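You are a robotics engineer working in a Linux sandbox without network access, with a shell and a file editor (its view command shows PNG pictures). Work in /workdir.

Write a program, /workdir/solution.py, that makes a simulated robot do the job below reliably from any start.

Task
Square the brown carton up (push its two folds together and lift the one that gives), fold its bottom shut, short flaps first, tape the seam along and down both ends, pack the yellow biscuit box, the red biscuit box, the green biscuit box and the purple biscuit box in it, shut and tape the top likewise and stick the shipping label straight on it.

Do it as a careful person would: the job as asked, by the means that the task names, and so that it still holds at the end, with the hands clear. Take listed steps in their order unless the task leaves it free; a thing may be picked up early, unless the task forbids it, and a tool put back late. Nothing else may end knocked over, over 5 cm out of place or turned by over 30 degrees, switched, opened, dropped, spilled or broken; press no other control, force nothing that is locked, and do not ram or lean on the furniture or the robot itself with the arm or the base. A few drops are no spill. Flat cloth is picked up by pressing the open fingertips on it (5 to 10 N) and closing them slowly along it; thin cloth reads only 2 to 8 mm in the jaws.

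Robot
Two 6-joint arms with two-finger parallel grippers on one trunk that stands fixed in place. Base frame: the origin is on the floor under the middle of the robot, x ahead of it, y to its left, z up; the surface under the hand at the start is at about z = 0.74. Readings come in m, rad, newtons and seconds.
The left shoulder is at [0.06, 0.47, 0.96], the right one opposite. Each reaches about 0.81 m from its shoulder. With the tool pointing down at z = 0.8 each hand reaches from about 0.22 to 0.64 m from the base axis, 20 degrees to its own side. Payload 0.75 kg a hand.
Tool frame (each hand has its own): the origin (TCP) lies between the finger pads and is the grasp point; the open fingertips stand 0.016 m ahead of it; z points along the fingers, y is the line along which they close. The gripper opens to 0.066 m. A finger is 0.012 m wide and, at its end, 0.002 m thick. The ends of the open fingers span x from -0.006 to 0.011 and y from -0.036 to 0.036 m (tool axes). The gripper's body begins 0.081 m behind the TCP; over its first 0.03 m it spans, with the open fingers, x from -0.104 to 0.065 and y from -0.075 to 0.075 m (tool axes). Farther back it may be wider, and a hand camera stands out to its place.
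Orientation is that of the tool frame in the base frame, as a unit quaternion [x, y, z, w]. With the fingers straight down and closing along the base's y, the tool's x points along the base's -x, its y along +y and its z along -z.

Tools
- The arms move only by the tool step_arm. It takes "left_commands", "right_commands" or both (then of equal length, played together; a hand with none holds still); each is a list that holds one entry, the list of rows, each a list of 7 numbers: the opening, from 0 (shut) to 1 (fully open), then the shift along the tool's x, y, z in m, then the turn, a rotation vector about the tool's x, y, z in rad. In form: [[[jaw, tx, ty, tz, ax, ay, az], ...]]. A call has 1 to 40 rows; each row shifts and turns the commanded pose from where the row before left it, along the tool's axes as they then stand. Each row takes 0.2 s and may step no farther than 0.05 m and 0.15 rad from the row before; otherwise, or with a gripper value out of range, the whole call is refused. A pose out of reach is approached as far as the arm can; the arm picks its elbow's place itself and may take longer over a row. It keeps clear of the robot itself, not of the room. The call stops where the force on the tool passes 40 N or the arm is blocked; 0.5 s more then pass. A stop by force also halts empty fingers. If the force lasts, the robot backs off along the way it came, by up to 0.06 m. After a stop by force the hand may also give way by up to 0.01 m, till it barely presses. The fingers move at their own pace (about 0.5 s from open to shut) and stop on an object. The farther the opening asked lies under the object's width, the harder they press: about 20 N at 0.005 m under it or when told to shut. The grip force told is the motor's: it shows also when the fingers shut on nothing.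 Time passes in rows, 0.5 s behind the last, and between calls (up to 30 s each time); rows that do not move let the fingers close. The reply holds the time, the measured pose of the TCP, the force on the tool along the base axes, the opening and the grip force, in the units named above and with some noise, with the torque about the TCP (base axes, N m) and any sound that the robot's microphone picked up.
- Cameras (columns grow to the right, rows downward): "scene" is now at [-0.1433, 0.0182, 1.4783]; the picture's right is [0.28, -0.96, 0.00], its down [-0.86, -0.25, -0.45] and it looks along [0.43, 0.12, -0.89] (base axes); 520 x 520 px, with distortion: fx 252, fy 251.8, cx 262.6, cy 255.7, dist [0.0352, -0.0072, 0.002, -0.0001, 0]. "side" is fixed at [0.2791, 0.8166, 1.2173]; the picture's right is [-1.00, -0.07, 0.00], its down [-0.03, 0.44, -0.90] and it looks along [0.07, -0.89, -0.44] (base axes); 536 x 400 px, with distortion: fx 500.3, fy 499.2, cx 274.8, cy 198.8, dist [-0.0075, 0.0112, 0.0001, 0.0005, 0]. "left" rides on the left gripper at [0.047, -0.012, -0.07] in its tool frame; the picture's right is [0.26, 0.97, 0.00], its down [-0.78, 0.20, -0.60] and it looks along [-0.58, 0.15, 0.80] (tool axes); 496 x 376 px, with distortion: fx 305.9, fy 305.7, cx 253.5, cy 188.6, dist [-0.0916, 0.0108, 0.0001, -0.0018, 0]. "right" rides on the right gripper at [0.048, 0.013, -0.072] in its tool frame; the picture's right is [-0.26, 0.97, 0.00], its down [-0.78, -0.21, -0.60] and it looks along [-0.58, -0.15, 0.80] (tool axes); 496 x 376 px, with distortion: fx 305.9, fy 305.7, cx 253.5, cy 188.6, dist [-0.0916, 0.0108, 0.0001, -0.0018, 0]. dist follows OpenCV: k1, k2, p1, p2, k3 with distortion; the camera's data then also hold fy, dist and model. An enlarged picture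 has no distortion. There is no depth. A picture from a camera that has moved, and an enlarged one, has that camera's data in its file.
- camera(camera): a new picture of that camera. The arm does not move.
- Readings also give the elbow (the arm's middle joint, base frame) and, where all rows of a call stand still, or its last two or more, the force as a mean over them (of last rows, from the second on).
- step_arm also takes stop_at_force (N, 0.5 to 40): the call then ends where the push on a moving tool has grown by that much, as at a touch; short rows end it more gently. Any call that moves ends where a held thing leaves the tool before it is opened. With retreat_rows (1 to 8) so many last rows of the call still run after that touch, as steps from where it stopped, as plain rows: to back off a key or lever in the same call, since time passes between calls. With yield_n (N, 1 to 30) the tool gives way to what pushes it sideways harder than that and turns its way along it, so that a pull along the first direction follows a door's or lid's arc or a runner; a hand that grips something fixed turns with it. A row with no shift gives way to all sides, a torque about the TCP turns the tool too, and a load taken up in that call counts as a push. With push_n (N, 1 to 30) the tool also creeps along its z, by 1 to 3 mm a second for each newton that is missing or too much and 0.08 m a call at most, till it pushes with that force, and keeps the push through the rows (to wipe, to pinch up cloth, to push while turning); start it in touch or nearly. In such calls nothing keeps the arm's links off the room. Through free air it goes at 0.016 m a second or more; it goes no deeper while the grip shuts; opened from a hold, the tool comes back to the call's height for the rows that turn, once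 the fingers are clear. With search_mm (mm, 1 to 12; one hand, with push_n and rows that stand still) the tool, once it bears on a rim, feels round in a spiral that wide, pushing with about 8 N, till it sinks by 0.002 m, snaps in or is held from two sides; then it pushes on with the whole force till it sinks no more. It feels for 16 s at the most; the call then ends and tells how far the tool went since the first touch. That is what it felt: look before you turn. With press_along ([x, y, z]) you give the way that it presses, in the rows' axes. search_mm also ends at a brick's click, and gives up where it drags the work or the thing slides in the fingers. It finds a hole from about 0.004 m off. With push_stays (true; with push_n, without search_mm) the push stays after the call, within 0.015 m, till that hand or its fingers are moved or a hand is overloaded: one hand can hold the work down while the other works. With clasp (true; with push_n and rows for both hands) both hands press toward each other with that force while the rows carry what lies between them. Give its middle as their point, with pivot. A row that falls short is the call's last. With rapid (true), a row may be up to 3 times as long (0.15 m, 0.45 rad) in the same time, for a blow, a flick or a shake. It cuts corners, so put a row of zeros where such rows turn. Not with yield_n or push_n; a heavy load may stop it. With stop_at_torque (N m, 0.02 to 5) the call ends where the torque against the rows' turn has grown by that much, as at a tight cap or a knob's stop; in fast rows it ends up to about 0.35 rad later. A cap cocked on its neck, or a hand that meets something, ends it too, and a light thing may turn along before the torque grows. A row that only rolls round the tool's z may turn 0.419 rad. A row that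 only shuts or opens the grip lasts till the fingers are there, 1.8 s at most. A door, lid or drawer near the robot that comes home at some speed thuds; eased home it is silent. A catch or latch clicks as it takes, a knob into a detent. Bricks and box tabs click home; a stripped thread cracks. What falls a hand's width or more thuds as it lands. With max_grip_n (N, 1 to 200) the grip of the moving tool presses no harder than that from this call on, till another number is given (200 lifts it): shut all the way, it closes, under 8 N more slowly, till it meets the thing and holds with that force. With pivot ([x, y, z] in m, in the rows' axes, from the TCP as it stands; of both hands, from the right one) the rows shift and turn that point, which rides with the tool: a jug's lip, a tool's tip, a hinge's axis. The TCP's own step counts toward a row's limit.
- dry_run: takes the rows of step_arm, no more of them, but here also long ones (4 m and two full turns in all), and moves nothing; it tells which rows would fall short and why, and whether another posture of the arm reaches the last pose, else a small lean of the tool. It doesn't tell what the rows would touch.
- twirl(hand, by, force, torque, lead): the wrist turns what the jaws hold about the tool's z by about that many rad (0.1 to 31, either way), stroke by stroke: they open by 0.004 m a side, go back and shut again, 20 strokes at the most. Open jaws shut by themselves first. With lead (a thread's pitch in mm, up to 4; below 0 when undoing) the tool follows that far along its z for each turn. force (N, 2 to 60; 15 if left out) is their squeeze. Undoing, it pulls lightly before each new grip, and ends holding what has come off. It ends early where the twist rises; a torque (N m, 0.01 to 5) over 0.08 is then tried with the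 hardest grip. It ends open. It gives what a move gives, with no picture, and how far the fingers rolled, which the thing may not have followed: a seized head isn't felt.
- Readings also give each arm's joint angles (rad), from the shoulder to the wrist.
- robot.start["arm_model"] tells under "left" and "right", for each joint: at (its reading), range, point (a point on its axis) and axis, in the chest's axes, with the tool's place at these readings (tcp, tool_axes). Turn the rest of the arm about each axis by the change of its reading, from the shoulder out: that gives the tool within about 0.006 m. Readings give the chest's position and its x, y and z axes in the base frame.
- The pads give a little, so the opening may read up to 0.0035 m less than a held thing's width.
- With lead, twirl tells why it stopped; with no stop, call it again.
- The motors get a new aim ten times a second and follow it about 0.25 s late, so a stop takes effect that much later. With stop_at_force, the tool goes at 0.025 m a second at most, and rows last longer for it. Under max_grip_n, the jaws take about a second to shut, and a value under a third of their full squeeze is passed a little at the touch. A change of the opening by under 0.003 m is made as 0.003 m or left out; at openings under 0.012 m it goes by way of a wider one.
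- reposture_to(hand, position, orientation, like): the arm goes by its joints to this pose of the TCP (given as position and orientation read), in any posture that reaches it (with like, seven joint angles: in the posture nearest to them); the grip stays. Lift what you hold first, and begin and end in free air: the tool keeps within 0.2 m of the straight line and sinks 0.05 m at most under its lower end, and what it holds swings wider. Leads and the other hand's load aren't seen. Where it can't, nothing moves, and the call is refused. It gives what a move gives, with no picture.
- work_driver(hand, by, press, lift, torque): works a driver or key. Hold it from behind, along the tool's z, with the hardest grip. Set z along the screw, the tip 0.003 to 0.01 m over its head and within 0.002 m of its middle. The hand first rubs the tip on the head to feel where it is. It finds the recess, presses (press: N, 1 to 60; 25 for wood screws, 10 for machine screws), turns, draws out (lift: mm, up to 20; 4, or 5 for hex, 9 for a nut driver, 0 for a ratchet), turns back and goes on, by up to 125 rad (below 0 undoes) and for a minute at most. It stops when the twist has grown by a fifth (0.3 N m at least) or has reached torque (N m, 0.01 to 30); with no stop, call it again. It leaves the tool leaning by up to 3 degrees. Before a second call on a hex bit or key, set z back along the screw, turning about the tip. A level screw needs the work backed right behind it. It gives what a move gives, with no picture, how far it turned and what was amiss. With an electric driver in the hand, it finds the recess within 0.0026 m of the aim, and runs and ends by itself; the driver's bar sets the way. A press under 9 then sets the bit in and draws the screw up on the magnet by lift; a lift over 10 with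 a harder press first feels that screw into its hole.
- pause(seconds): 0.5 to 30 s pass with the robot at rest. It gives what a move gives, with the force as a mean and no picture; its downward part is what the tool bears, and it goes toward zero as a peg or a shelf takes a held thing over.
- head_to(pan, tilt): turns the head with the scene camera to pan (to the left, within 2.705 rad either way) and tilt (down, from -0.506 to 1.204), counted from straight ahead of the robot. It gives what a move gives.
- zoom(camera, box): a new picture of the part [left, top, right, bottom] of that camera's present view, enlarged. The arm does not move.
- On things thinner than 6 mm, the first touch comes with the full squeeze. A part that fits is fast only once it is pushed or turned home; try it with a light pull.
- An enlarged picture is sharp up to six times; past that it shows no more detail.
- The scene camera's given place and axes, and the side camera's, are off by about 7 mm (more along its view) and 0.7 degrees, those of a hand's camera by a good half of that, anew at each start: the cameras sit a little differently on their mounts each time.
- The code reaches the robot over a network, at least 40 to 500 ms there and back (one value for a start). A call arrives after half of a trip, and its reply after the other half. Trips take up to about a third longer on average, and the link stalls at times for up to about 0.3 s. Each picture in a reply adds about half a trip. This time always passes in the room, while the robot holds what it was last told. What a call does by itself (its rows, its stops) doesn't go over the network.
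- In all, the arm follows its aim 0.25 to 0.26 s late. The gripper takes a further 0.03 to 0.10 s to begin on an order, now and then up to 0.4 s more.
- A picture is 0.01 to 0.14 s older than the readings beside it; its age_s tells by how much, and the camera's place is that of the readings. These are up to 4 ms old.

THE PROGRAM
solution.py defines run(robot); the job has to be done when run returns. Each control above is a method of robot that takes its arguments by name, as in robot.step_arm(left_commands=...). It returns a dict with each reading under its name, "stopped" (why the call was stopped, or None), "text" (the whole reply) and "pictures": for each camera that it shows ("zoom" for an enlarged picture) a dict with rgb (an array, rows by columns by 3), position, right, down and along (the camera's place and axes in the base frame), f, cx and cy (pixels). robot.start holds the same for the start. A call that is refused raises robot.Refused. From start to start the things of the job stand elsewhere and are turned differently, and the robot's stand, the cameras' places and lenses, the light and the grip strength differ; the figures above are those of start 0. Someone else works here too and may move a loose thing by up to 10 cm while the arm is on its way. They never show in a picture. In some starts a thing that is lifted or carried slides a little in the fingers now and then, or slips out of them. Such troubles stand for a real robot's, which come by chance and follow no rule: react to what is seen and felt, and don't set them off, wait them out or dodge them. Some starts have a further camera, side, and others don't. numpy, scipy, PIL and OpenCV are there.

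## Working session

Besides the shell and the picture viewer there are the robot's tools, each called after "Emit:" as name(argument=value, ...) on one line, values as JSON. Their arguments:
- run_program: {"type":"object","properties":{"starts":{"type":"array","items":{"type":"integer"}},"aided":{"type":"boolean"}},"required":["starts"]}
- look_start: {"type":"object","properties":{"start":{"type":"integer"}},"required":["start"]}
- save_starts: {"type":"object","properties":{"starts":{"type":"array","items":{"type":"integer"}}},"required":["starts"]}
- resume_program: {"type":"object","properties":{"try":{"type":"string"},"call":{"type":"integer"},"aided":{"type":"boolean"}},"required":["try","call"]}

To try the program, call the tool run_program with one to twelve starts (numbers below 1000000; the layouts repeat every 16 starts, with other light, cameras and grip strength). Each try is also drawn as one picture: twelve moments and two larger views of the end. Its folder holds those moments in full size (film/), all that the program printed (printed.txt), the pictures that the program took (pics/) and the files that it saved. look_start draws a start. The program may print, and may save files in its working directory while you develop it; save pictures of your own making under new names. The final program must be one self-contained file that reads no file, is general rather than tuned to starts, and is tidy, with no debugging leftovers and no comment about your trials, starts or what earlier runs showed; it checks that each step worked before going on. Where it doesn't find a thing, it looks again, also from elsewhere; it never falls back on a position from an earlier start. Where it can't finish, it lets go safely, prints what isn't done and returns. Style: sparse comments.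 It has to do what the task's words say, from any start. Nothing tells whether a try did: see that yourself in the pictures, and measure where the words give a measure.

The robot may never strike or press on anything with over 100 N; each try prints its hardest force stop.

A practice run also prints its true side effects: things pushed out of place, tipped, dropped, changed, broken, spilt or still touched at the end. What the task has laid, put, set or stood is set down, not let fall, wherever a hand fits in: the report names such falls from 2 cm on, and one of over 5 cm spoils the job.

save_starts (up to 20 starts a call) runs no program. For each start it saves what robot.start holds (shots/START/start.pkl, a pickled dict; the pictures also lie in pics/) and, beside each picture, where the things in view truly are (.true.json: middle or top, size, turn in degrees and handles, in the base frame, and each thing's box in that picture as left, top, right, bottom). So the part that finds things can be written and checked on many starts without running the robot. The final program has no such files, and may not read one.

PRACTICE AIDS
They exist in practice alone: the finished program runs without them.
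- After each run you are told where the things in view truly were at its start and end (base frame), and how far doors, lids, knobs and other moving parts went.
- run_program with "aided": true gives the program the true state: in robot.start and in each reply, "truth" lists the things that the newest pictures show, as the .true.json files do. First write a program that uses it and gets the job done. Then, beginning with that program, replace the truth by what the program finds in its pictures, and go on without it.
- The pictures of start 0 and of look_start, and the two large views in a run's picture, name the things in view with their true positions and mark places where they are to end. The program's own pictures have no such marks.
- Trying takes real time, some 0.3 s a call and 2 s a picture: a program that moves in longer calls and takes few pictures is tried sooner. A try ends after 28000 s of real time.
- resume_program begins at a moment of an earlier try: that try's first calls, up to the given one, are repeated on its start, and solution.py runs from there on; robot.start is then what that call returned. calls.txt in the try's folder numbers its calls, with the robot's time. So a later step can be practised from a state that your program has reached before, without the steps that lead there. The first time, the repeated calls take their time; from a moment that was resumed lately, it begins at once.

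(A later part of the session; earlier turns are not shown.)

```bash
cd /workdir && cat src/job.py
```

```text
# The carton: half its inner length and width, the height of its walls and of its flaps.
LONG, WIDE, WALL, FLAP = 0.1, 0.067, 0.091, 0.068
SIGNS = (("left", 1), ("right", -1))
DOWN = aim(-Z, Y)
PARK = {"left": frame(DOWN, [0.27, 0.5, 1.06]), "right": frame(DOWN, [0.27, -0.52, 1.06])}
ROLLER = np.array([0.2345, -0.0335, 0])
NOSE = np.array([0.243, 0, -0.029])
GRIP, SWING = 0.015, 43
PINCH = np.array([0.002, 0, 0.011])
GUN_WEIGHT = 3.6 * Z
BOX = np.array([0.08, 0.05, 0.033])


def sin(deg):
    return np.sin(np.radians(deg))


def cos(deg):
    return np.cos(np.radians(deg))


def flat(x, y, z, yaw):
    return frame(turn(Z, yaw), [x, y, z])


def yaw_of(T):
    return np.degrees(np.arctan2(T[1, 0], T[0, 0]))


def leaning(outward, forward=0.0):
    """Fingers down and closing along y, the wrist leant to the left and toward the robot."""
    return turn(Y, -forward) @ turn(X, -outward) @ DOWN


def inward(s, pitch):
    """Fingers pointing in from the left (s = 1) or right end, closing across, the camera block on top."""
    return aim([0, -s * cos(pitch), -sin(pitch)], -s * X)


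def upright(R):
    return R if R[2, 0] < 0 else R @ turn(Z, 180)


HANGING = frame(aim([cos(SWING), 0, sin(SWING)], Y), [GRIP, 0, 0]) @ frame(None, [-0.004, 0, -0.012])


def gun_blocks(G):
    return [Block(G @ frame(None, p), size) for p, size in (([0.01, 0, 0], [0.14, 0.024, 0.03]),
                                                            ([0.129, 0.026, 0], [0.1, 0.1, 0.058]),
                                                            ([0.19, -0.015, 0], [0.114, 0.062, 0.058]))]


def gun_at(C, y, z, lean, x=0.0):
    """The gun travelling toward the carton's right end with its roller's middle at (x, y, z)."""
    G = np.column_stack([[0, -sin(lean), -cos(lean)], [0, cos(lean), -sin(lean)], X])
    return C @ frame(G, np.array([x, y, z]) - G @ ROLLER)



class Job:
    def __init__(self, rig, sight):
        self.rig, self.sight = rig, sight

    def both(self, pose, *steps, **options):
        """Play pose(s, *step) with the left hand (s = 1) and the right."""
        return self.rig.move(*[[pose(s, *np.atleast_1d(step)) for step in steps] for _, s in SIGNS], **options)

    def enter_both(self, pose, *steps):
        for hand, s in SIGNS:
            self.rig.enter(hand, [pose(s, *np.atleast_1d(step)) for step in steps])

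    def jaws(self, width, rest=1):
        self.rig.move(jaw={h: width for h in HANDS}, rest=rest)

    def choose(self, step, choices):
        """The first of the choices with which a step leaves enough room, else the one that leaves most."""
        rating, best = -1.0, None
        for choice in choices:
            trial = Job(Rehearsal(self.rig, rating), None)
            try:
                step(trial, *choice)
            except Failed:
                continue
            rating, best = trial.rig.rating, choice
            if rating >= 1:
                break
        self.note(f"rated {rating:.2f} {best}")
        if best is None:
            raise Failed("no way was found within reach")
        return best

    def note(self, tag):
        pass

    def park(self, *hands):
        for hand in hands or HANDS:
            self.rig.enter(hand, PARK[hand])

    def crack_open(self, F, heights):
        """Push the two folds together with the fingertips and lift the right one."""
        rig = self.rig

        def fold(s, push, left_z, right_z):
            if s > 0:
                return F @ tip_at([0, LONG - push, left_z], leaning(28), -0.0015)
            return F @ tip_at([0, -LONG - 2 * WIDE + push, right_z], leaning(-14), -0.033)

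        rig.move(jaw={"left": 0, "right": 1})
        self.enter_both(fold, (-0.012, 0.1, 0.1), (-0.012, 0, 0))
        self.both(fold, (-0.012, 0.02, 0.02), rest=1)
        rig.settle(*HANDS, within=0.002)
        self.both(fold, (-0.012, -0.004, -0.004), speed=0.04, rest=1)
        table = [at(inv(F) @ rig.pose(h), [0, side, TIP])[2] for h, side in zip(HANDS, (-0.0015, -0.033))]
        low, high = np.add(table, heights)
        self.both(fold, (-0.01, low, high), speed=0.03, rest=1)
        rig.settle(*HANDS, within=0.0007)
        for push, lift in ((0.004, 0), (0.007, 0.008), (0.01, 0.02), (0.018, 0.025), (0.026, 0.03)):
            self.both(fold, (push, low + 0.2 * push, high + lift), speed=0.03)
        self.note(f"push {push} {np.round(table, 4)}")
        return table

    def square(self, F):
        rig = self.rig
        table = self.crack_open(F, (0.001, 0.0077))
        travel = np.clip(at(F, [0, LONG, 0])[1] + 0.02, 0.02, 0.09)

        def shift(angle):
            return travel * (1 - cos(min(angle, 90)))

        def stop(angle, push=0.008):
            up = np.interp(angle, (55, 100), (0, 0.05))
            p = [0, LONG - shift(angle) - push - up * cos(angle), table[0] + 0.002 + up * sin(angle)]
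            return F @ tip_at(p, leaning(np.interp(angle, (45, 85, 110), (28, 46, 58)), 200 * up), -0.0015)

        def notch(angle):
            push, press, lean = (np.interp(angle, (20, 70, 95), v) for v in ((0.014, 0.01, 0.006), (0, 0, 0.006), (14, 14, 0)))
            p = [0, -LONG - shift(angle) - 2 * WIDE * cos(angle) + push, table[1] + 0.004 + 2 * WIDE * sin(angle) - press]
            return F @ tip_at(p, leaning(-lean), -0.033)

        rig.move(stop(20, 0.014), notch(20), speed=0.03, rest=1)
        self.note("20")
        for angles in ((30, 45), (60, 75), (82, 88), (95, 102), (108, 113)):
            rig.move([stop(a) for a in angles], [notch(a) for a in angles], speed=0.05, rest=1)
            self.note(f"{angles}")
        away = rig.goal("left")
        rig.move(left=[shifted(away, F[:3, :3] @ d) for d in ([0, 0.03, 0.01], [0, 0.07, 0.09], [-0.03, 0.12, 0.17])], speed=0.12)
        self.note("away")
        rig.move(right=[notch(a) for a in (120, 127, 132)], speed=0.05, rest=1)
        self.note("over")
        rig.pause(6)
        rig.move(right=[shifted(rig.goal("right"), F[:3, :3] @ d) for d in ([0, -0.01, 0.07], [0, -0.12, 0.13])], speed=0.08)
        self.park()
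        return F @ frame(None, [0, -travel, WIDE + 0.003])

    def stand(self, K, C):
        """Take the lying carton by the short flaps at its near end and stand it with that end up."""
        rig = self.rig
        K = K @ frame(np.column_stack([Y, Z, X]))
        end = C @ frame(np.column_stack([Y, X, -Z]), [0, 0, -WALL / 2])
        R = aim([0, -sin(49), cos(49)], X)
        R = R if R[1, 0] < 0 else R @ turn(Z, 180)

        def pinch(s, share, back=0.0, up=0.0):
            T = blend(K, end, share)
            if up:
                T[2, 3] = TABLE + up + (end[2, 3] - TABLE) * sin(90 * share) + 0.07 * cos(90 * share) + 0.02 * sin(180 * share)
            return T @ tip_at(np.array([s * (LONG + 0.0015), 0.011, -0.092]) - back * R[:, 2], R)

        way = [(v, 0, 0.012) for v in np.linspace(0, 1, 12)] + [(1,)]
        self.jaws(0.7, rest=0)
        self.enter_both(pinch, (0, 0.06, 0.07), (0, 0.05), (0,), *way)
        self.both(pinch, (0, 0.05), rest=1)
        rig.settle(*HANDS, within=0.002)
        self.both(pinch, (0,), speed=0.06, rest=1)
        self.jaws(0, rest=2)
        self.note("pinched")
        self.both(pinch, *way[:-1], speed=0.1)
        self.both(pinch, (1,), speed=0.04, rest=1)

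    def let_go_stood(self, C, *hands):
        self.rig.move(jaw={h: 0.6 for h in hands}, push={h: np.zeros(3) for h in hands}, rest=2)
        self.rig.move(**{h: [C @ tip_at([0.005, s * LONG, up], leaning(0, tilt)) for up, tilt in ((0.07, -35), (0.11, -10))]
                         for h, s in SIGNS if h in hands}, speed=0.12)

    def flare(self, C):
        """While the left hand holds the carton down, bend its far flap outward to make room for packing."""
        rig = self.rig

        def pinch(angle, back=0.0):
            R = upright(inward(-1, 45))
            return C @ frame(turn(Y, angle), [WIDE, 0, 0]) @ tip_at(np.array([0.0015, -0.035, 0.05]) - back * R[:, 2], R)

        bend = [pinch(a) for a in np.linspace(0, 75, 7)]
        rig.go("right", jaw=0.5)
        rig.enter("right", [pinch(0, 0.05)] + bend + [pinch(40, 0.05)])
        rig.settle("right", within=0.002)
        rig.move(right=bend[0], speed=0.06, push={"left": -10 * Z}, rest=1)
        rig.go("right", jaw=0, rest=2)
        self.note("pinched")
        rig.go("right", bend, spin=0.4, rest=1)
        self.note("bent")
        rig.pause(15)
        rig.go("right", [pinch(55), pinch(40)], spin=0.4, rest=1)
        rig.go("right", jaw=0.4, rest=1)
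        rig.go("right", pinch(40, 0.05), speed=0.1)

    def short_flaps(self, C):
        """Fold both short flaps far in and hold them until their creases have set."""
        def finger(s, angle, r=0.05, up=0.0):
            p = [0, s * (LONG + 0.0015 - r * sin(angle)), r * cos(angle) - 0.0035 + up]
            return C @ tip_at(p, leaning(12.5 * s, 8))

        self.jaws(0, rest=0)
        self.enter_both(finger, (-30, 0.06, 0.06), (-30, 0.06), (90,), (146,))
        self.both(finger, (-30, 0.06), rest=1)
        self.rig.settle(*HANDS, within=0.002)
        self.both(finger, (0, 0.054), 30, 55, 80, 100, 120, 140, 150, speed=0.08, rest=1)
        self.note("short over")
        self.rig.pause(30)
        self.rig.pause(20)
        self.both(finger, 120, 100, 80, 55, (55, 0.05, 0.07), speed=0.1)

    def long_flaps(self, C, flare, far, rest, goal=None, side=1):
        """Pinch the long flaps at opposite ends, slide the carton to goal and bend them to far."""
        goal = C if goal is None else goal

        def pinch(s, angle, share=1.0, back=0.0, up=0.0):
            R = upright(inward(s, 31.5))
            flap = s * side
            angle = max(angle, -flare if flap > 0 else 0)
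            T = shifted(blend(C, goal, share), up * Z) @ frame(turn(Y, -flap * angle), [flap * WIDE, 0, 0])
            return T @ tip_at(np.array([flap * 0.0015, s * 0.08, 0.045]) - back * R[:, 2], R)

        start = -flare
        slide = [(0, v, 0, 0.004) for v in np.linspace(0, 1, 5)] + [0]
        bend = list(np.linspace(0, far, 9))
        ease = list(np.linspace(far, rest, 4))
        self.jaws(0.6, rest=0)
        self.enter_both(pinch, (start, 0, 0.06, 0.04), (start, 0, 0.05), (start, 0), (start / 2, 0), *slide, *bend, *ease, (rest, 1, 0.05))
        self.both(pinch, (start, 0, 0.05), rest=1)
        self.rig.settle(*HANDS, within=0.002)
        self.both(pinch, (start, 0), speed=0.08, rest=1)
        self.jaws(0, rest=2)
        self.note("pinched")
        self.both(pinch, (start / 2, 0), (0, 0), spin=0.4)
        if goal is not C:
            self.both(pinch, *slide, speed=0.08, spin=0.3, rest=1)
            self.note("slid")
        self.both(pinch, *bend, spin=0.4, rest=1)
        self.note("bent")
        self.rig.pause(25)
        self.both(pinch, *ease, spin=0.4, rest=1)
        self.jaws(0.4)
        self.both(pinch, (rest, 1, 0.05), (rest, 1, 0.06, 0.05), speed=0.1)

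    def press_shut(self, C, pitch=35, yaw=0):
        """Press both long flaps flat with the left hand's open fingers."""
        rig = self.rig
        path = [C @ tip_at([0, 0.04, z], upright(turn(Z, yaw) @ inward(1, pitch))) for z in (0.085, 0.06, 0.012, 0.005)]
        rig.move(jaw={"left": 1.0})
        rig.enter("left", path)
        rig.place(left=path[1], within=0.002)
        rig.go("left", path[2], speed=0.05, push=-7 * Z)
        rig.move(jaw={"left": 0.65}, rest=1)
        rig.go("left", path[3], push=-18 * Z, rest=1)
        self.note("pressed")

    def gun_way(self, G, steps=((0, 8), (10, 7), (20, 5), (30, 4), (40, 2), (50, 1))):
        """From the grip on the lying gun up an arc about its nose; steps pair its rise with the hand's lean."""
        grip = np.array([GRIP, 0, 0])
        return [G @ frame(leaning(0, lean), NOSE + turn(Y, rise) @ (grip - NOSE) - leaning(0, lean) @ PINCH) for rise, lean in steps]

    def take_gun(self, G):
        """Lift the gun so that it hangs from the fingers, and swing it to their near side."""
        rig = self.rig
        way = self.gun_way(G)
        rig.move(jaw={"right": 0.7})
        rig.enter("right", [shifted(way[0], 0.12 * Z)] + way)
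        rig.place(right=shifted(way[0], 0.04 * Z), within=0.002)
        rig.place(right=way[0], speed=0.08)
        rig.go("right", way[0], jaw=0, rest=2)
        self.note("gripped")
        rig.go("right", way, speed=0.08, push=GUN_WEIGHT / 2)
        high = [way[-1][0, 3] - 0.06, way[-1][1, 3], 1.06]
        rig.go("right", [frame(G[:3, :3] @ DOWN, high)], speed=0.08, push=GUN_WEIGHT, rest=2)
        self.note("hanging")
        rig.go("right", [frame(turn(Z, 25) @ leaning(0, a), [0.34, high[1], 1.13]) for a in (25, SWING + 28, SWING)], speed=0.1, spin=0.4, rest=2)
        self.note("swung")

    def return_gun(self, G):
        """Lean the gun forward, stand it on its nose and lay it down."""
        rig = self.rig
        way = self.gun_way(G, ((55, SWING + 32), (50, SWING + 20), (45, 45), (40, 25), (30, 12), (20, 8), (10, 8), (0, 8)))
        high = shifted(way[0], 0.11 * Z)
        rig.go("right", [frame(G[:3, :3] @ leaning(0, SWING), high[:3, 3]), high], speed=0.1, spin=0.4, rest=2)
        self.note("swung back")
        rig.go("right", way[0], speed=0.08, rest=1)
        self.note("nose")
        rig.go("right", way[:4], speed=0.08, spin=0.4, push=GUN_WEIGHT / 2, rest=1)
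        self.note("half")
        rig.go("right", way[4:], speed=0.08, push=np.zeros(3), rest=1)
        self.note("laid")
        rig.move(jaw={"right": 0.8}, rest=1)
        rig.load["right"] = []
        rig.go("right", shifted(rig.goal("right"), 0.13 * Z))

    def hold_aside(self, C, pitch=36, yaw=55, roll=0):
        """Pin the carton down by its near edge, clear of the seam."""
        rig = self.rig
        path = [C @ tip_at([-0.042, 0.02, z], upright(turn(Z, yaw) @ inward(1, pitch)) @ turn(Z, roll)) for z in (0.04, 0.008, 0.003)]
        rig.go("left", push=np.zeros(3))
        rig.go("left", shifted(rig.goal("left"), 0.04 * Z), speed=0.1)
        rig.move(jaw={"left": 0})
        rig.enter("left", path)
        rig.settle("left", within=0.002)
        rig.go("left", path[1], speed=0.05)
        rig.go("left", path[2], push=-22 * Z, rest=1)
        self.note("pinned")

    def grip_on_gun(self):
        H = inv(self.sight.held_gun()) @ self.rig.pose("right") if self.sight else HANGING
        self.rig.load["right"] = gun_blocks(inv(H))
        return H

    def roll(self, C, H, *steps, **options):
        self.rig.go("right", [gun_at(C, *step) @ H for step in steps], **{"speed": 0.04, "rest": 1, **options})
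        self.note(f"{steps[-1]}")

    def poise(self, C, *steps, **options):
        """Carry the gun through free air, see how it hangs and set its roller right; returns the grip."""
        H = self.grip
        self.rig.go("right", [gun_at(C, *step) @ H for step in steps], **{"speed": 0.1, "spin": 0.5, "rest": 1, **options})
        H = self.grip = self.grip_on_gun()
        self.rig.place(right=gun_at(C, *steps[-1]) @ H, speed=0.06, within=0.002)
        self.note(f"poised {steps[-1]}")
        return H

    def tack(self, C):
        self.grip = self.grip_on_gun()
        H = self.poise(C, (-0.16, 0.07, -12), (-0.04, 0.045, -10))
        self.roll(C, H, (-0.025, 0.03, -10), (-0.025, 0.016, -8))
        self.roll(C, H, (-0.025, 0.012, -8), push=-4 * Z)
        self.roll(C, H, (-0.085, 0.012, -8))
        self.roll(C, H, (-0.085, 0.03, -10), push=GUN_WEIGHT)
        self.roll(C, H, (-0.15, 0.09, -20), speed=0.08)

    def strip(self, C):
        """Lay one strip up the left end, along the seam and down the right end, and cut it."""
        rig, along = self.rig, C[:3, 1]
        self.grip = self.grip_on_gun()
        self.poise(C, (0, 0.07, -20), (0.145, 0.05, -20))
        H = self.poise(C, (0.145, 0, -15), (0.135, -0.038, -8), speed=0.06)
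        self.roll(C, H, (0.1, -0.038, -4), (0.08, -0.038, 0), (0.06, -0.038, 3))
        self.roll(C, H, (0.06, -0.02, 3), (0.06, -0.004, 3))
        H = self.poise(C, (0.115, -0.004, -6), (0.12, 0.03, -8), (0.1, 0.035, -8), speed=0.05)
        self.roll(C, H, (0.088, 0.028, -6), (0.088, 0.012, -4), push=-6 * Z)
        self.roll(C, H, (-0.09, 0.012, -10))
        self.roll(C, H, (-0.095, 0.028, -15), push=GUN_WEIGHT)
        self.poise(C, (-0.115, 0.04, -40), (-0.13, 0.035, -60), (-0.135, 0.03, -80))
        H = self.poise(C, (-0.13, -0.006, -80), speed=0.06)
        y = -0.115
        for _ in range(4):
            rig.move(right=gun_at(C, y, -0.006, -80) @ H, push={"right": GUN_WEIGHT + 6 * along, "left": -22 * Z - 4 * along}, speed=0.04, rest=1)
            self.note(f"bear {y:.3f}")
            ahead = -rig.lag("right") @ along
            if ahead < 0.003:
                break
            y += ahead
        self.roll(C, H, (y, -0.027, -80))
        rig.move(right=gun_at(C, y - 0.025, -0.025, -80) @ H, push={"right": GUN_WEIGHT, "left": -22 * Z}, speed=0.04)
        self.roll(C, H, (-0.2, 0.03, -55), speed=0.08)

    def slide(self, C, goal):
        """Clasp the end walls between the open fingertips and slide the carton to goal."""
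        def clasp(s, share, back=0.0, up=0.0):
            return blend(C, goal, share) @ tip_at([0.018, s * (LONG + 0.002 + back), up - 0.016], upright(inward(s, 9)))

        def squeeze(T, force):
            return {hand: -s * force * T[:3, 1] for hand, s in SIGNS}

        self.jaws(0.9, rest=0)
        self.enter_both(clasp, (0, 0.03, 0.08), (0, 0.02), 0, 0.5, 1, (1, 0.03, 0.06))
        self.both(clasp, (0, 0.02), speed=0.1, rest=1)
        self.rig.settle(*HANDS, within=0.002)
        self.both(clasp, 0, speed=0.04, push=squeeze(C, 10), rest=1)
        self.both(clasp, 0.25, 0.5, 0.75, 1, speed=0.08, spin=0.3, push=squeeze(goal, 10), rest=1)
        self.both(clasp, (1, 0.02), speed=0.05, push=squeeze(goal, 0))
        self.both(clasp, (1, 0.04, 0.03))

    def lay_down(self, C, x):
        """Clasp the end walls between three fingertips and tip the carton onto its far wall, its middle at x."""
        def body(share, up=0.0):
            z = TABLE + up + (WIDE + 0.0035) * sin(90 * share) + (WALL / 2 + FLAP) * cos(90 * share)
            return flat(C[0, 3] + share * (x - C[0, 3]), C[1, 3], z, yaw_of(C)) @ frame(turn(Y, 90 * share))

        def clasp(s, share, back=0.0, up=0.0):
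            B = body(share, up)
            R = C[:3, :3] @ turn(Y, 0 if s > 0 else 90 * share - 45) @ upright(inward(s, 6))
            return tip_at(at(B, [-0.046 if s > 0 else -0.036, s * (LONG + 0.002 + back), 0.005]), R)

        def squeeze(force):
            return {hand: -s * force * C[:3, 1] for hand, s in SIGNS}

        roll = [(v, 0, 0.008 * min(1, 5 * v, 5 - 5 * v)) for v in np.linspace(0, 1, 11)]
        self.rig.move(jaw={"left": 0, "right": 0.85})
        self.enter_both(clasp, (0, 0.03, 0.06), (0, 0.02), *roll, (1, 0.03, 0.06))
        self.both(clasp, (0, 0.02), speed=0.1, rest=1)
        self.rig.settle(*HANDS, within=0.002)
        self.both(clasp, 0, speed=0.04, push=squeeze(11), rest=1)
        self.note("clasped")
        for part in np.array_split(roll[1:], 3):
            self.both(clasp, *part, speed=0.08, spin=0.4, rest=1)
            self.note(f"roll {part[-1][0]:.2f}")
        self.both(clasp, (1, 0.02), speed=0.05, push=squeeze(0))
        self.both(clasp, (1, 0.04, 0.08))
        return body(1) @ frame(turn(Y, -90))

    def grips(self, name, choices):
        """The hands and ways that can take a box, from choices of (tilt, side tilt, offset along it)."""
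        room = self.rig.room
        others = [b for n, b in room.items() if n != name]
        for tilt, side, offset in choices:
            for end in (0, 180):
                T = room[name].T @ frame(turn(Z, end)) @ tip_at([offset, 0, 0.003], turn(X, side) @ leaning(0, tilt))
                way = [shifted(T, 0.05 * Z - 0.02 * T[:3, 2]), shifted(T, 0.025 * Z), T]
                for hand in sorted(HANDS, key=lambda h: np.linalg.norm(T[:3, 3] - SHOULDER[h])):
                    if max(map(slack, postures(hand, T)), default=-1) > 0.04 and best_posture(hand, way)[0] > 0.04 \
                            and gap(hand_points(T, 1), others) > 0.004 and gap(at(T, BODY), others) > 0.015:
                        yield hand, way

    def pick(self, name, hand, way):
        rig = self.rig
        rig.go(hand, jaw=1.0)
        rig.enter(hand, way)
        rig.place(**{hand: way[1]}, speed=0.1)
        rig.go(hand, way[2], speed=0.06, rest=1)
        rig.go(hand, jaw=0, rest=1)
        self.note(f"gripped {name}")
        held = inv(way[2]) @ rig.room.pop(name).T
        rig.load[hand] = [Block(held, BOX)]
        rig.go(hand, way[::-1], speed=0.1)
        return Block(held, BOX).points()

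    def put_in(self, C, hand, load, ys, floor):
        """Lower the held box at the first of ys, slide it through the others and let go."""
        rig = self.rig

        def held(y, up=0.0):
            T = tip_at(at(C, [0.035, y, 0]), C[:3, :3] @ turn(Z, 60 * y) @ turn(X, 400 * y) @ leaning(0, 18))
            return shifted(T, (floor + 0.003 + up - at(T, load)[:, 2].min()) * Z)

        def shaft(y):
            inner = np.clip(y, -0.03, 0.03)
            return [held(inner, TABLE + 0.18 - floor), held(inner, 0.06), held(y, 0.02), held(y)]

        way = shaft(ys[0]) + [held(y) for y in ys[1:]]
        rig.enter(hand, way)
        rig.settle(hand, within=0.002)
        if rig.opening(hand) < 0.02:
            return False
        rig.go(hand, way, speed=0.08, rest=1)
        self.note("down")
        rig.go(hand, jaw=0.92, rest=1)
        rig.load[hand] = []
        rig.go(hand, shaft(ys[-1])[::-1], speed=0.1)
        return True

    def pack(self, C):
        choices = sorted(((a, b, u) for a in (10, 15, 20, 25, 30) for b in (0, -12, 12) for u in (0.018, 0.008)),
                         key=lambda c: abs(c[0] - 18) + 1.5 * abs(c[1]) - 600 * c[2])
        todo = ["yellow", "red", "green", "purple"]
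        slots = [((0.053,), 0.0065), ((-0.016, 0.02, 0.007), 0.0065), ((-0.054,), 0.0065), ((0.003,), 0.038)]
        while slots:
            self.rig.room.update({n: Block(B, BOX) for n, B in self.sight.boxes().items() if n in todo})
            name, (hand, way) = next((n, g) for c in choices for n in todo for g in self.grips(n, [c]))
            self.park(*set(HANDS) - {hand})
            load = self.pick(name, hand, way)
            if self.put_in(C, hand, load, slots[0][0], TABLE + slots[0][1]):
                todo.remove(name)
                slots.pop(0)
            self.note(f"packed {name}")
```

```bash
cd /workdir && cat src/exp.py && cat tmp/lays.py && cat tmp/reh.py && cat tmp/dry.py && cat b.sh && cat last.sh && ls runs | tail -20 && ls runs/080_start2 && ls shots
```

```text
def go(robot):
    rig, e = begin(robot); j = DevJob(rig, TrueSight(rig)); dry = False
    rig.room["things"] = Block(flat(0.45, 0, 0.78, 0), [0.55, 1.4, 0.08]); rig.room["board"] = Block(flat(0.7, 0, 0.9, 0), [0.2, 1.4, 0.36])
    j.park()
    rig.reply = rig.robot.head_to(pan=0.0, tilt=1.0)
    rig._full = {}
    for c in ("scene", "side"):
        if c in robot.start["pictures"]:
            rig._full[c] = keep(rig, "full_" + c, rig.robot.camera(camera=c))["pictures"][c]
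    for tag, P, w in (("over", (0.42, -0.03, 0.76), 0.5), ("lefthalf", (0.42, 0.15, 0.76), 0.26), ("righthalf", (0.42, -0.24, 0.76), 0.26),
                      ("basel", (0.08, 0.42, 0.833), 0.2), ("baser", (0.08, -0.42, 0.833), 0.2), ("mast", (-0.15, 0, 0.833), 0.12)):
        keep(rig, tag, zoom_on(rig, "scene", P, w))
    if "side" in rig._full: keep(rig, "sideover", zoom_on(rig, "side", (0.42, 0.0, 0.76), 0.28))
    poses = [lambda s: tip_at([0.36, s * 0.11, 0.86], leaning(12 * s, 8)),
             lambda s: tip_at([0.47, s * 0.11, 0.86], leaning(0, 18)),
             lambda s: tip_at([0.36, s * 0.10, 0.9], upright(inward(s, 31.5))),
             lambda s: tip_at([0.34, s * 0.11, 0.88], upright(inward(s, 9))),
             lambda s: tip_at([0.33, s * 0.10, 0.87], aim([cos(41), 0, -sin(41)], -Y)),
             lambda s: tip_at([0.33, s * 0.17, 0.86], leaning(20 * s, 0))]
    for n, pose in enumerate(poses):
        j.jaws(0.7 if n else 0.0, rest=0); j.enter_both(pose, ()); rig.settle(*HANDS, within=0.002)
        mid = (rig.tip("left") + rig.tip("right")) / 2; st = {k: v for k, v in rig.reply.items() if k not in ("pictures", "truth")}
        for c in rig._full: keep(rig, f"p{n}_{c}", zoom_on(rig, c, mid + 0.02 * Z, 0.2 if c == "scene" else 0.17), state=st)
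        if n in (0, 1, 5):
            for h in HANDS: keep(rig, f"p{n}_{h}", rig.robot.camera(camera=h), state=st)
    j.park()
import json,glob
GUNS={0:(.27,-.25),1:(.31,-.335),2:(.31,-.41),3:(.29,-.344),4:(.34,-.39),5:(.29,-.43),6:(.29,-.36),7:(.29,-.39),8:(.34,-.35),9:(.36,-.335),10:(.39,-.245),11:(.26,-.44),12:(.34,-.245),13:(.35,-.39),14:(.32,-.24),15:(.28,-.25)}
FEED={3:(.471,.2,0),9:(.58,.235,0),12:(.52,.30,0),15:(.53,.32,0)}
BOARD={0:.59,1:.62,2:.66,3:.62,4:.68,5:.61,6:.60,7:.62,8:.65,9:.69,10:.68,11:.65,12:.67,13:.68,14:.68,15:.63}
FLAT={6:(.355,.0,-24),12:(.38,.097,0),14:(.35,.13,8)}
def layout(s):
    T={}
    for f in glob.glob(f'/workdir/shots/{s}/pics/*.true.json'):
        for t in json.load(open(f))['things']: T[t['name']]=t
    boxes={n.split()[0]:flat(*t['centre'][:2],TABLE+.0165,t['yaw']) for n,t in T.items() if n.endswith('biscuit box')}
    f=T.get('label feeder'); f=(*f['centre'][:2],f['yaw']+90) if f else FEED[s]
    g=T.get('red tape gun'); G=flat(*g['handles'][0],g['yaw']) if g else flat(*GUNS[s],0.769,0)
    c=T.get('brown carton'); c=(*c['centre'][:2],c['yaw']+90) if c else FLAT[s]
    return dict(boxes=boxes,feeder=flat(*f[:2],.7775,f[2]),gun=G,board=BOARD[s],flat=flat(*c[:2],TABLE,c[2]))
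def room_of(L):
    r={'deck':DECK,'feeder':Block(L['feeder']@frame(None,[-.012,0,0]),[.145,.118,.075]),
       'handle':Block(L['gun'],[.12,.03,.03]),'gun':Block(L['gun']@frame(None,[.155,.017,0]),[.185,.125,.058]),
       'board':Block(frame(turn(Y,15),[L['board'],-.05,TABLE])@frame(None,[.02,0,.17]),[.04,.6,.34])}
    r.update({n:Block(B,[.08,.05,.033]) for n,B in L['boxes'].items()})
    return r
exec(open('tmp/ld.py').read()); exec(open('tmp/lays.py').read())
Rig.enter=_enter
class R2(Rehearsal):
    def rate(s,v,what):
        if v<s.rating: s.what=what
        Rehearsal.rate(s,v,what)
class S0:
    def __init__(s,rig): s.rig=rig
    def held_gun(s,g=None):
        R = aim([cos(SWING), 0, sin(SWING)], Y); return s.rig.pose('right')@inv(frame(R, np.array([GRIP, 0, 0]) - R @ [0.004, 0, 0.012]))
_j,_rig=fake()
for h in HANDS: _rig.arms[h].rebase(PARK[h],postures(h,PARK[h])[0])
def reh(room,f,floor=-1):
    _rig.room=room; r=R2(_rig,floor); r.what=''; j=Job(r,S0(r)); j.note=lambda t:None
    try: f(j)
    except Failed as e: return (min(r.rating,-1), str(e).replace('no room: ','')[:24])
    return r.rating,r.what
def short_(w): return w.replace('left','L').replace('right','R').replace(' hand','').replace(' and ','/').replace('the ','').replace(' cannot','!').replace(' ','')[:9]
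def table(room,f,xs,ys):
    for x in xs:
        print(f'{x:.2f}',*['%5.2f %-9s'%((lambda r:(r[0],short_(r[1])))(reh(room,lambda j:f(j,x,y)))) for y in ys])
def hang(j,y=-0.34):
    T=frame(turn(Z, 25) @ leaning(0, SWING), [0.34, y, 1.13]); j.rig.arms['right'].rebase(T,postures('right',T)[0]); j.rig.arms['right'].jaw=0.3
# offline dry run of src/exp.py with an ideal robot: python3 tmp/dry.py
exec(open('tmp/ld.py').read())
import re
class FakeSight:
    def __init__(s,rig): s.rig=rig; s.psi=SWING
    def standing(s,g): return g
    def fresh(s,*a): return {}
    def tube(s,g): return g
    def held_gun(s,g=None):
        R = aim([cos(s.psi), 0, sin(s.psi)], Y); return s.rig.pose('right')@inv(frame(R, np.array([GRIP, 0, 0]) - R @ [0.004, 0, 0.012]))
    def flat_carton(s): return flat(0.33,0.002,TABLE,0)
    def boxes(s): return {n:flat(x,y,0.7565,w) for n,(x,y,w) in dict(yellow=(.529,.051,-179),red=(.515,-.021,-1),green=(.515,-.105,1),purple=(.541,-.204,139)).items()}
    def gun(s): return flat(0.29,-0.344,0.769,0)
def job_at(robot,c=None):
    j,rig=fake(); e={}
    if c:
        n,d,e=cp(c); r=rig.robot; rig.__dict__.update(d); r.s=dict(rig.reply); r.s['stopped']=None
        rig.__dict__.setdefault("load", {h: [] for h in HANDS})
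    rig.room.update(start3_room()); j.sight=FakeSight(rig); j.snap=lambda t: None; return j,rig,e
mark=snap=lambda *a,**k: None
exec(open('src/exp.py').read()); go(None); print('dry ok')
#!/bin/bash
# build a practice solution.py from parts
cd /workdir; cat "$@" > solution.py; python3 -c "import ast;ast.parse(open('solution.py').read())"
#!/bin/bash
# last.sh COLS WIDTH GLOB : print the newest run's log and build a montage
cd /workdir; R=$(ls -d runs/* | sort -V | tail -1); echo $R; cut -c1-${CUT:-230} $R/log.txt | tail -${N:-60}
python3 -c "from PIL import Image; Image.new('RGB',(8,8)).save('/workdir/tmp/m.png')"
[ -n "$1" ] && (c=$1; w=$2; shift 2; fs=""; for g in "$@"; do fs="$fs $(ls $R/$g 2>/dev/null)"; done; python3 mont.py $c $w $fs 2>/dev/null)
true
068_start3
069_start3
070_start3
071_start3
072_start3
073_start3
074_start3
075_start3
076_start3
077_start3
078_start3
079_start3
080_start0
080_start1
080_start10
080_start2
080_start4
080_start5
080_start6
080_start8
calls.txt
film
film.png
k000_full_scene.pkl
k001_full_side.pkl
k002_over.pkl
k003_lefthalf.pkl
k004_righthalf.pkl
k005_basel.pkl
k006_baser.pkl
k007_mast.pkl
k008_sideover.pkl
k009_p0_scene.pkl
k010_p0_side.pkl
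k011_p0_left.pkl
k012_p0_right.pkl
k013_p1_scene.pkl
k014_p1_side.pkl
k015_p1_left.pkl
k016_p1_right.pkl
k017_p2_scene.pkl
k018_p2_side.pkl
k019_p3_scene.pkl
k020_p3_side.pkl
k021_p4_scene.pkl
k022_p4_side.pkl
k023_p5_scene.pkl
k024_p5_side.pkl
k025_p5_left.pkl
k026_p5_right.pkl
log.txt
pics
printed.txt
solution.py
0
1
10
11
12
13
14
15
16
19
2
20
3
35
4
5
6
7
8
9
```

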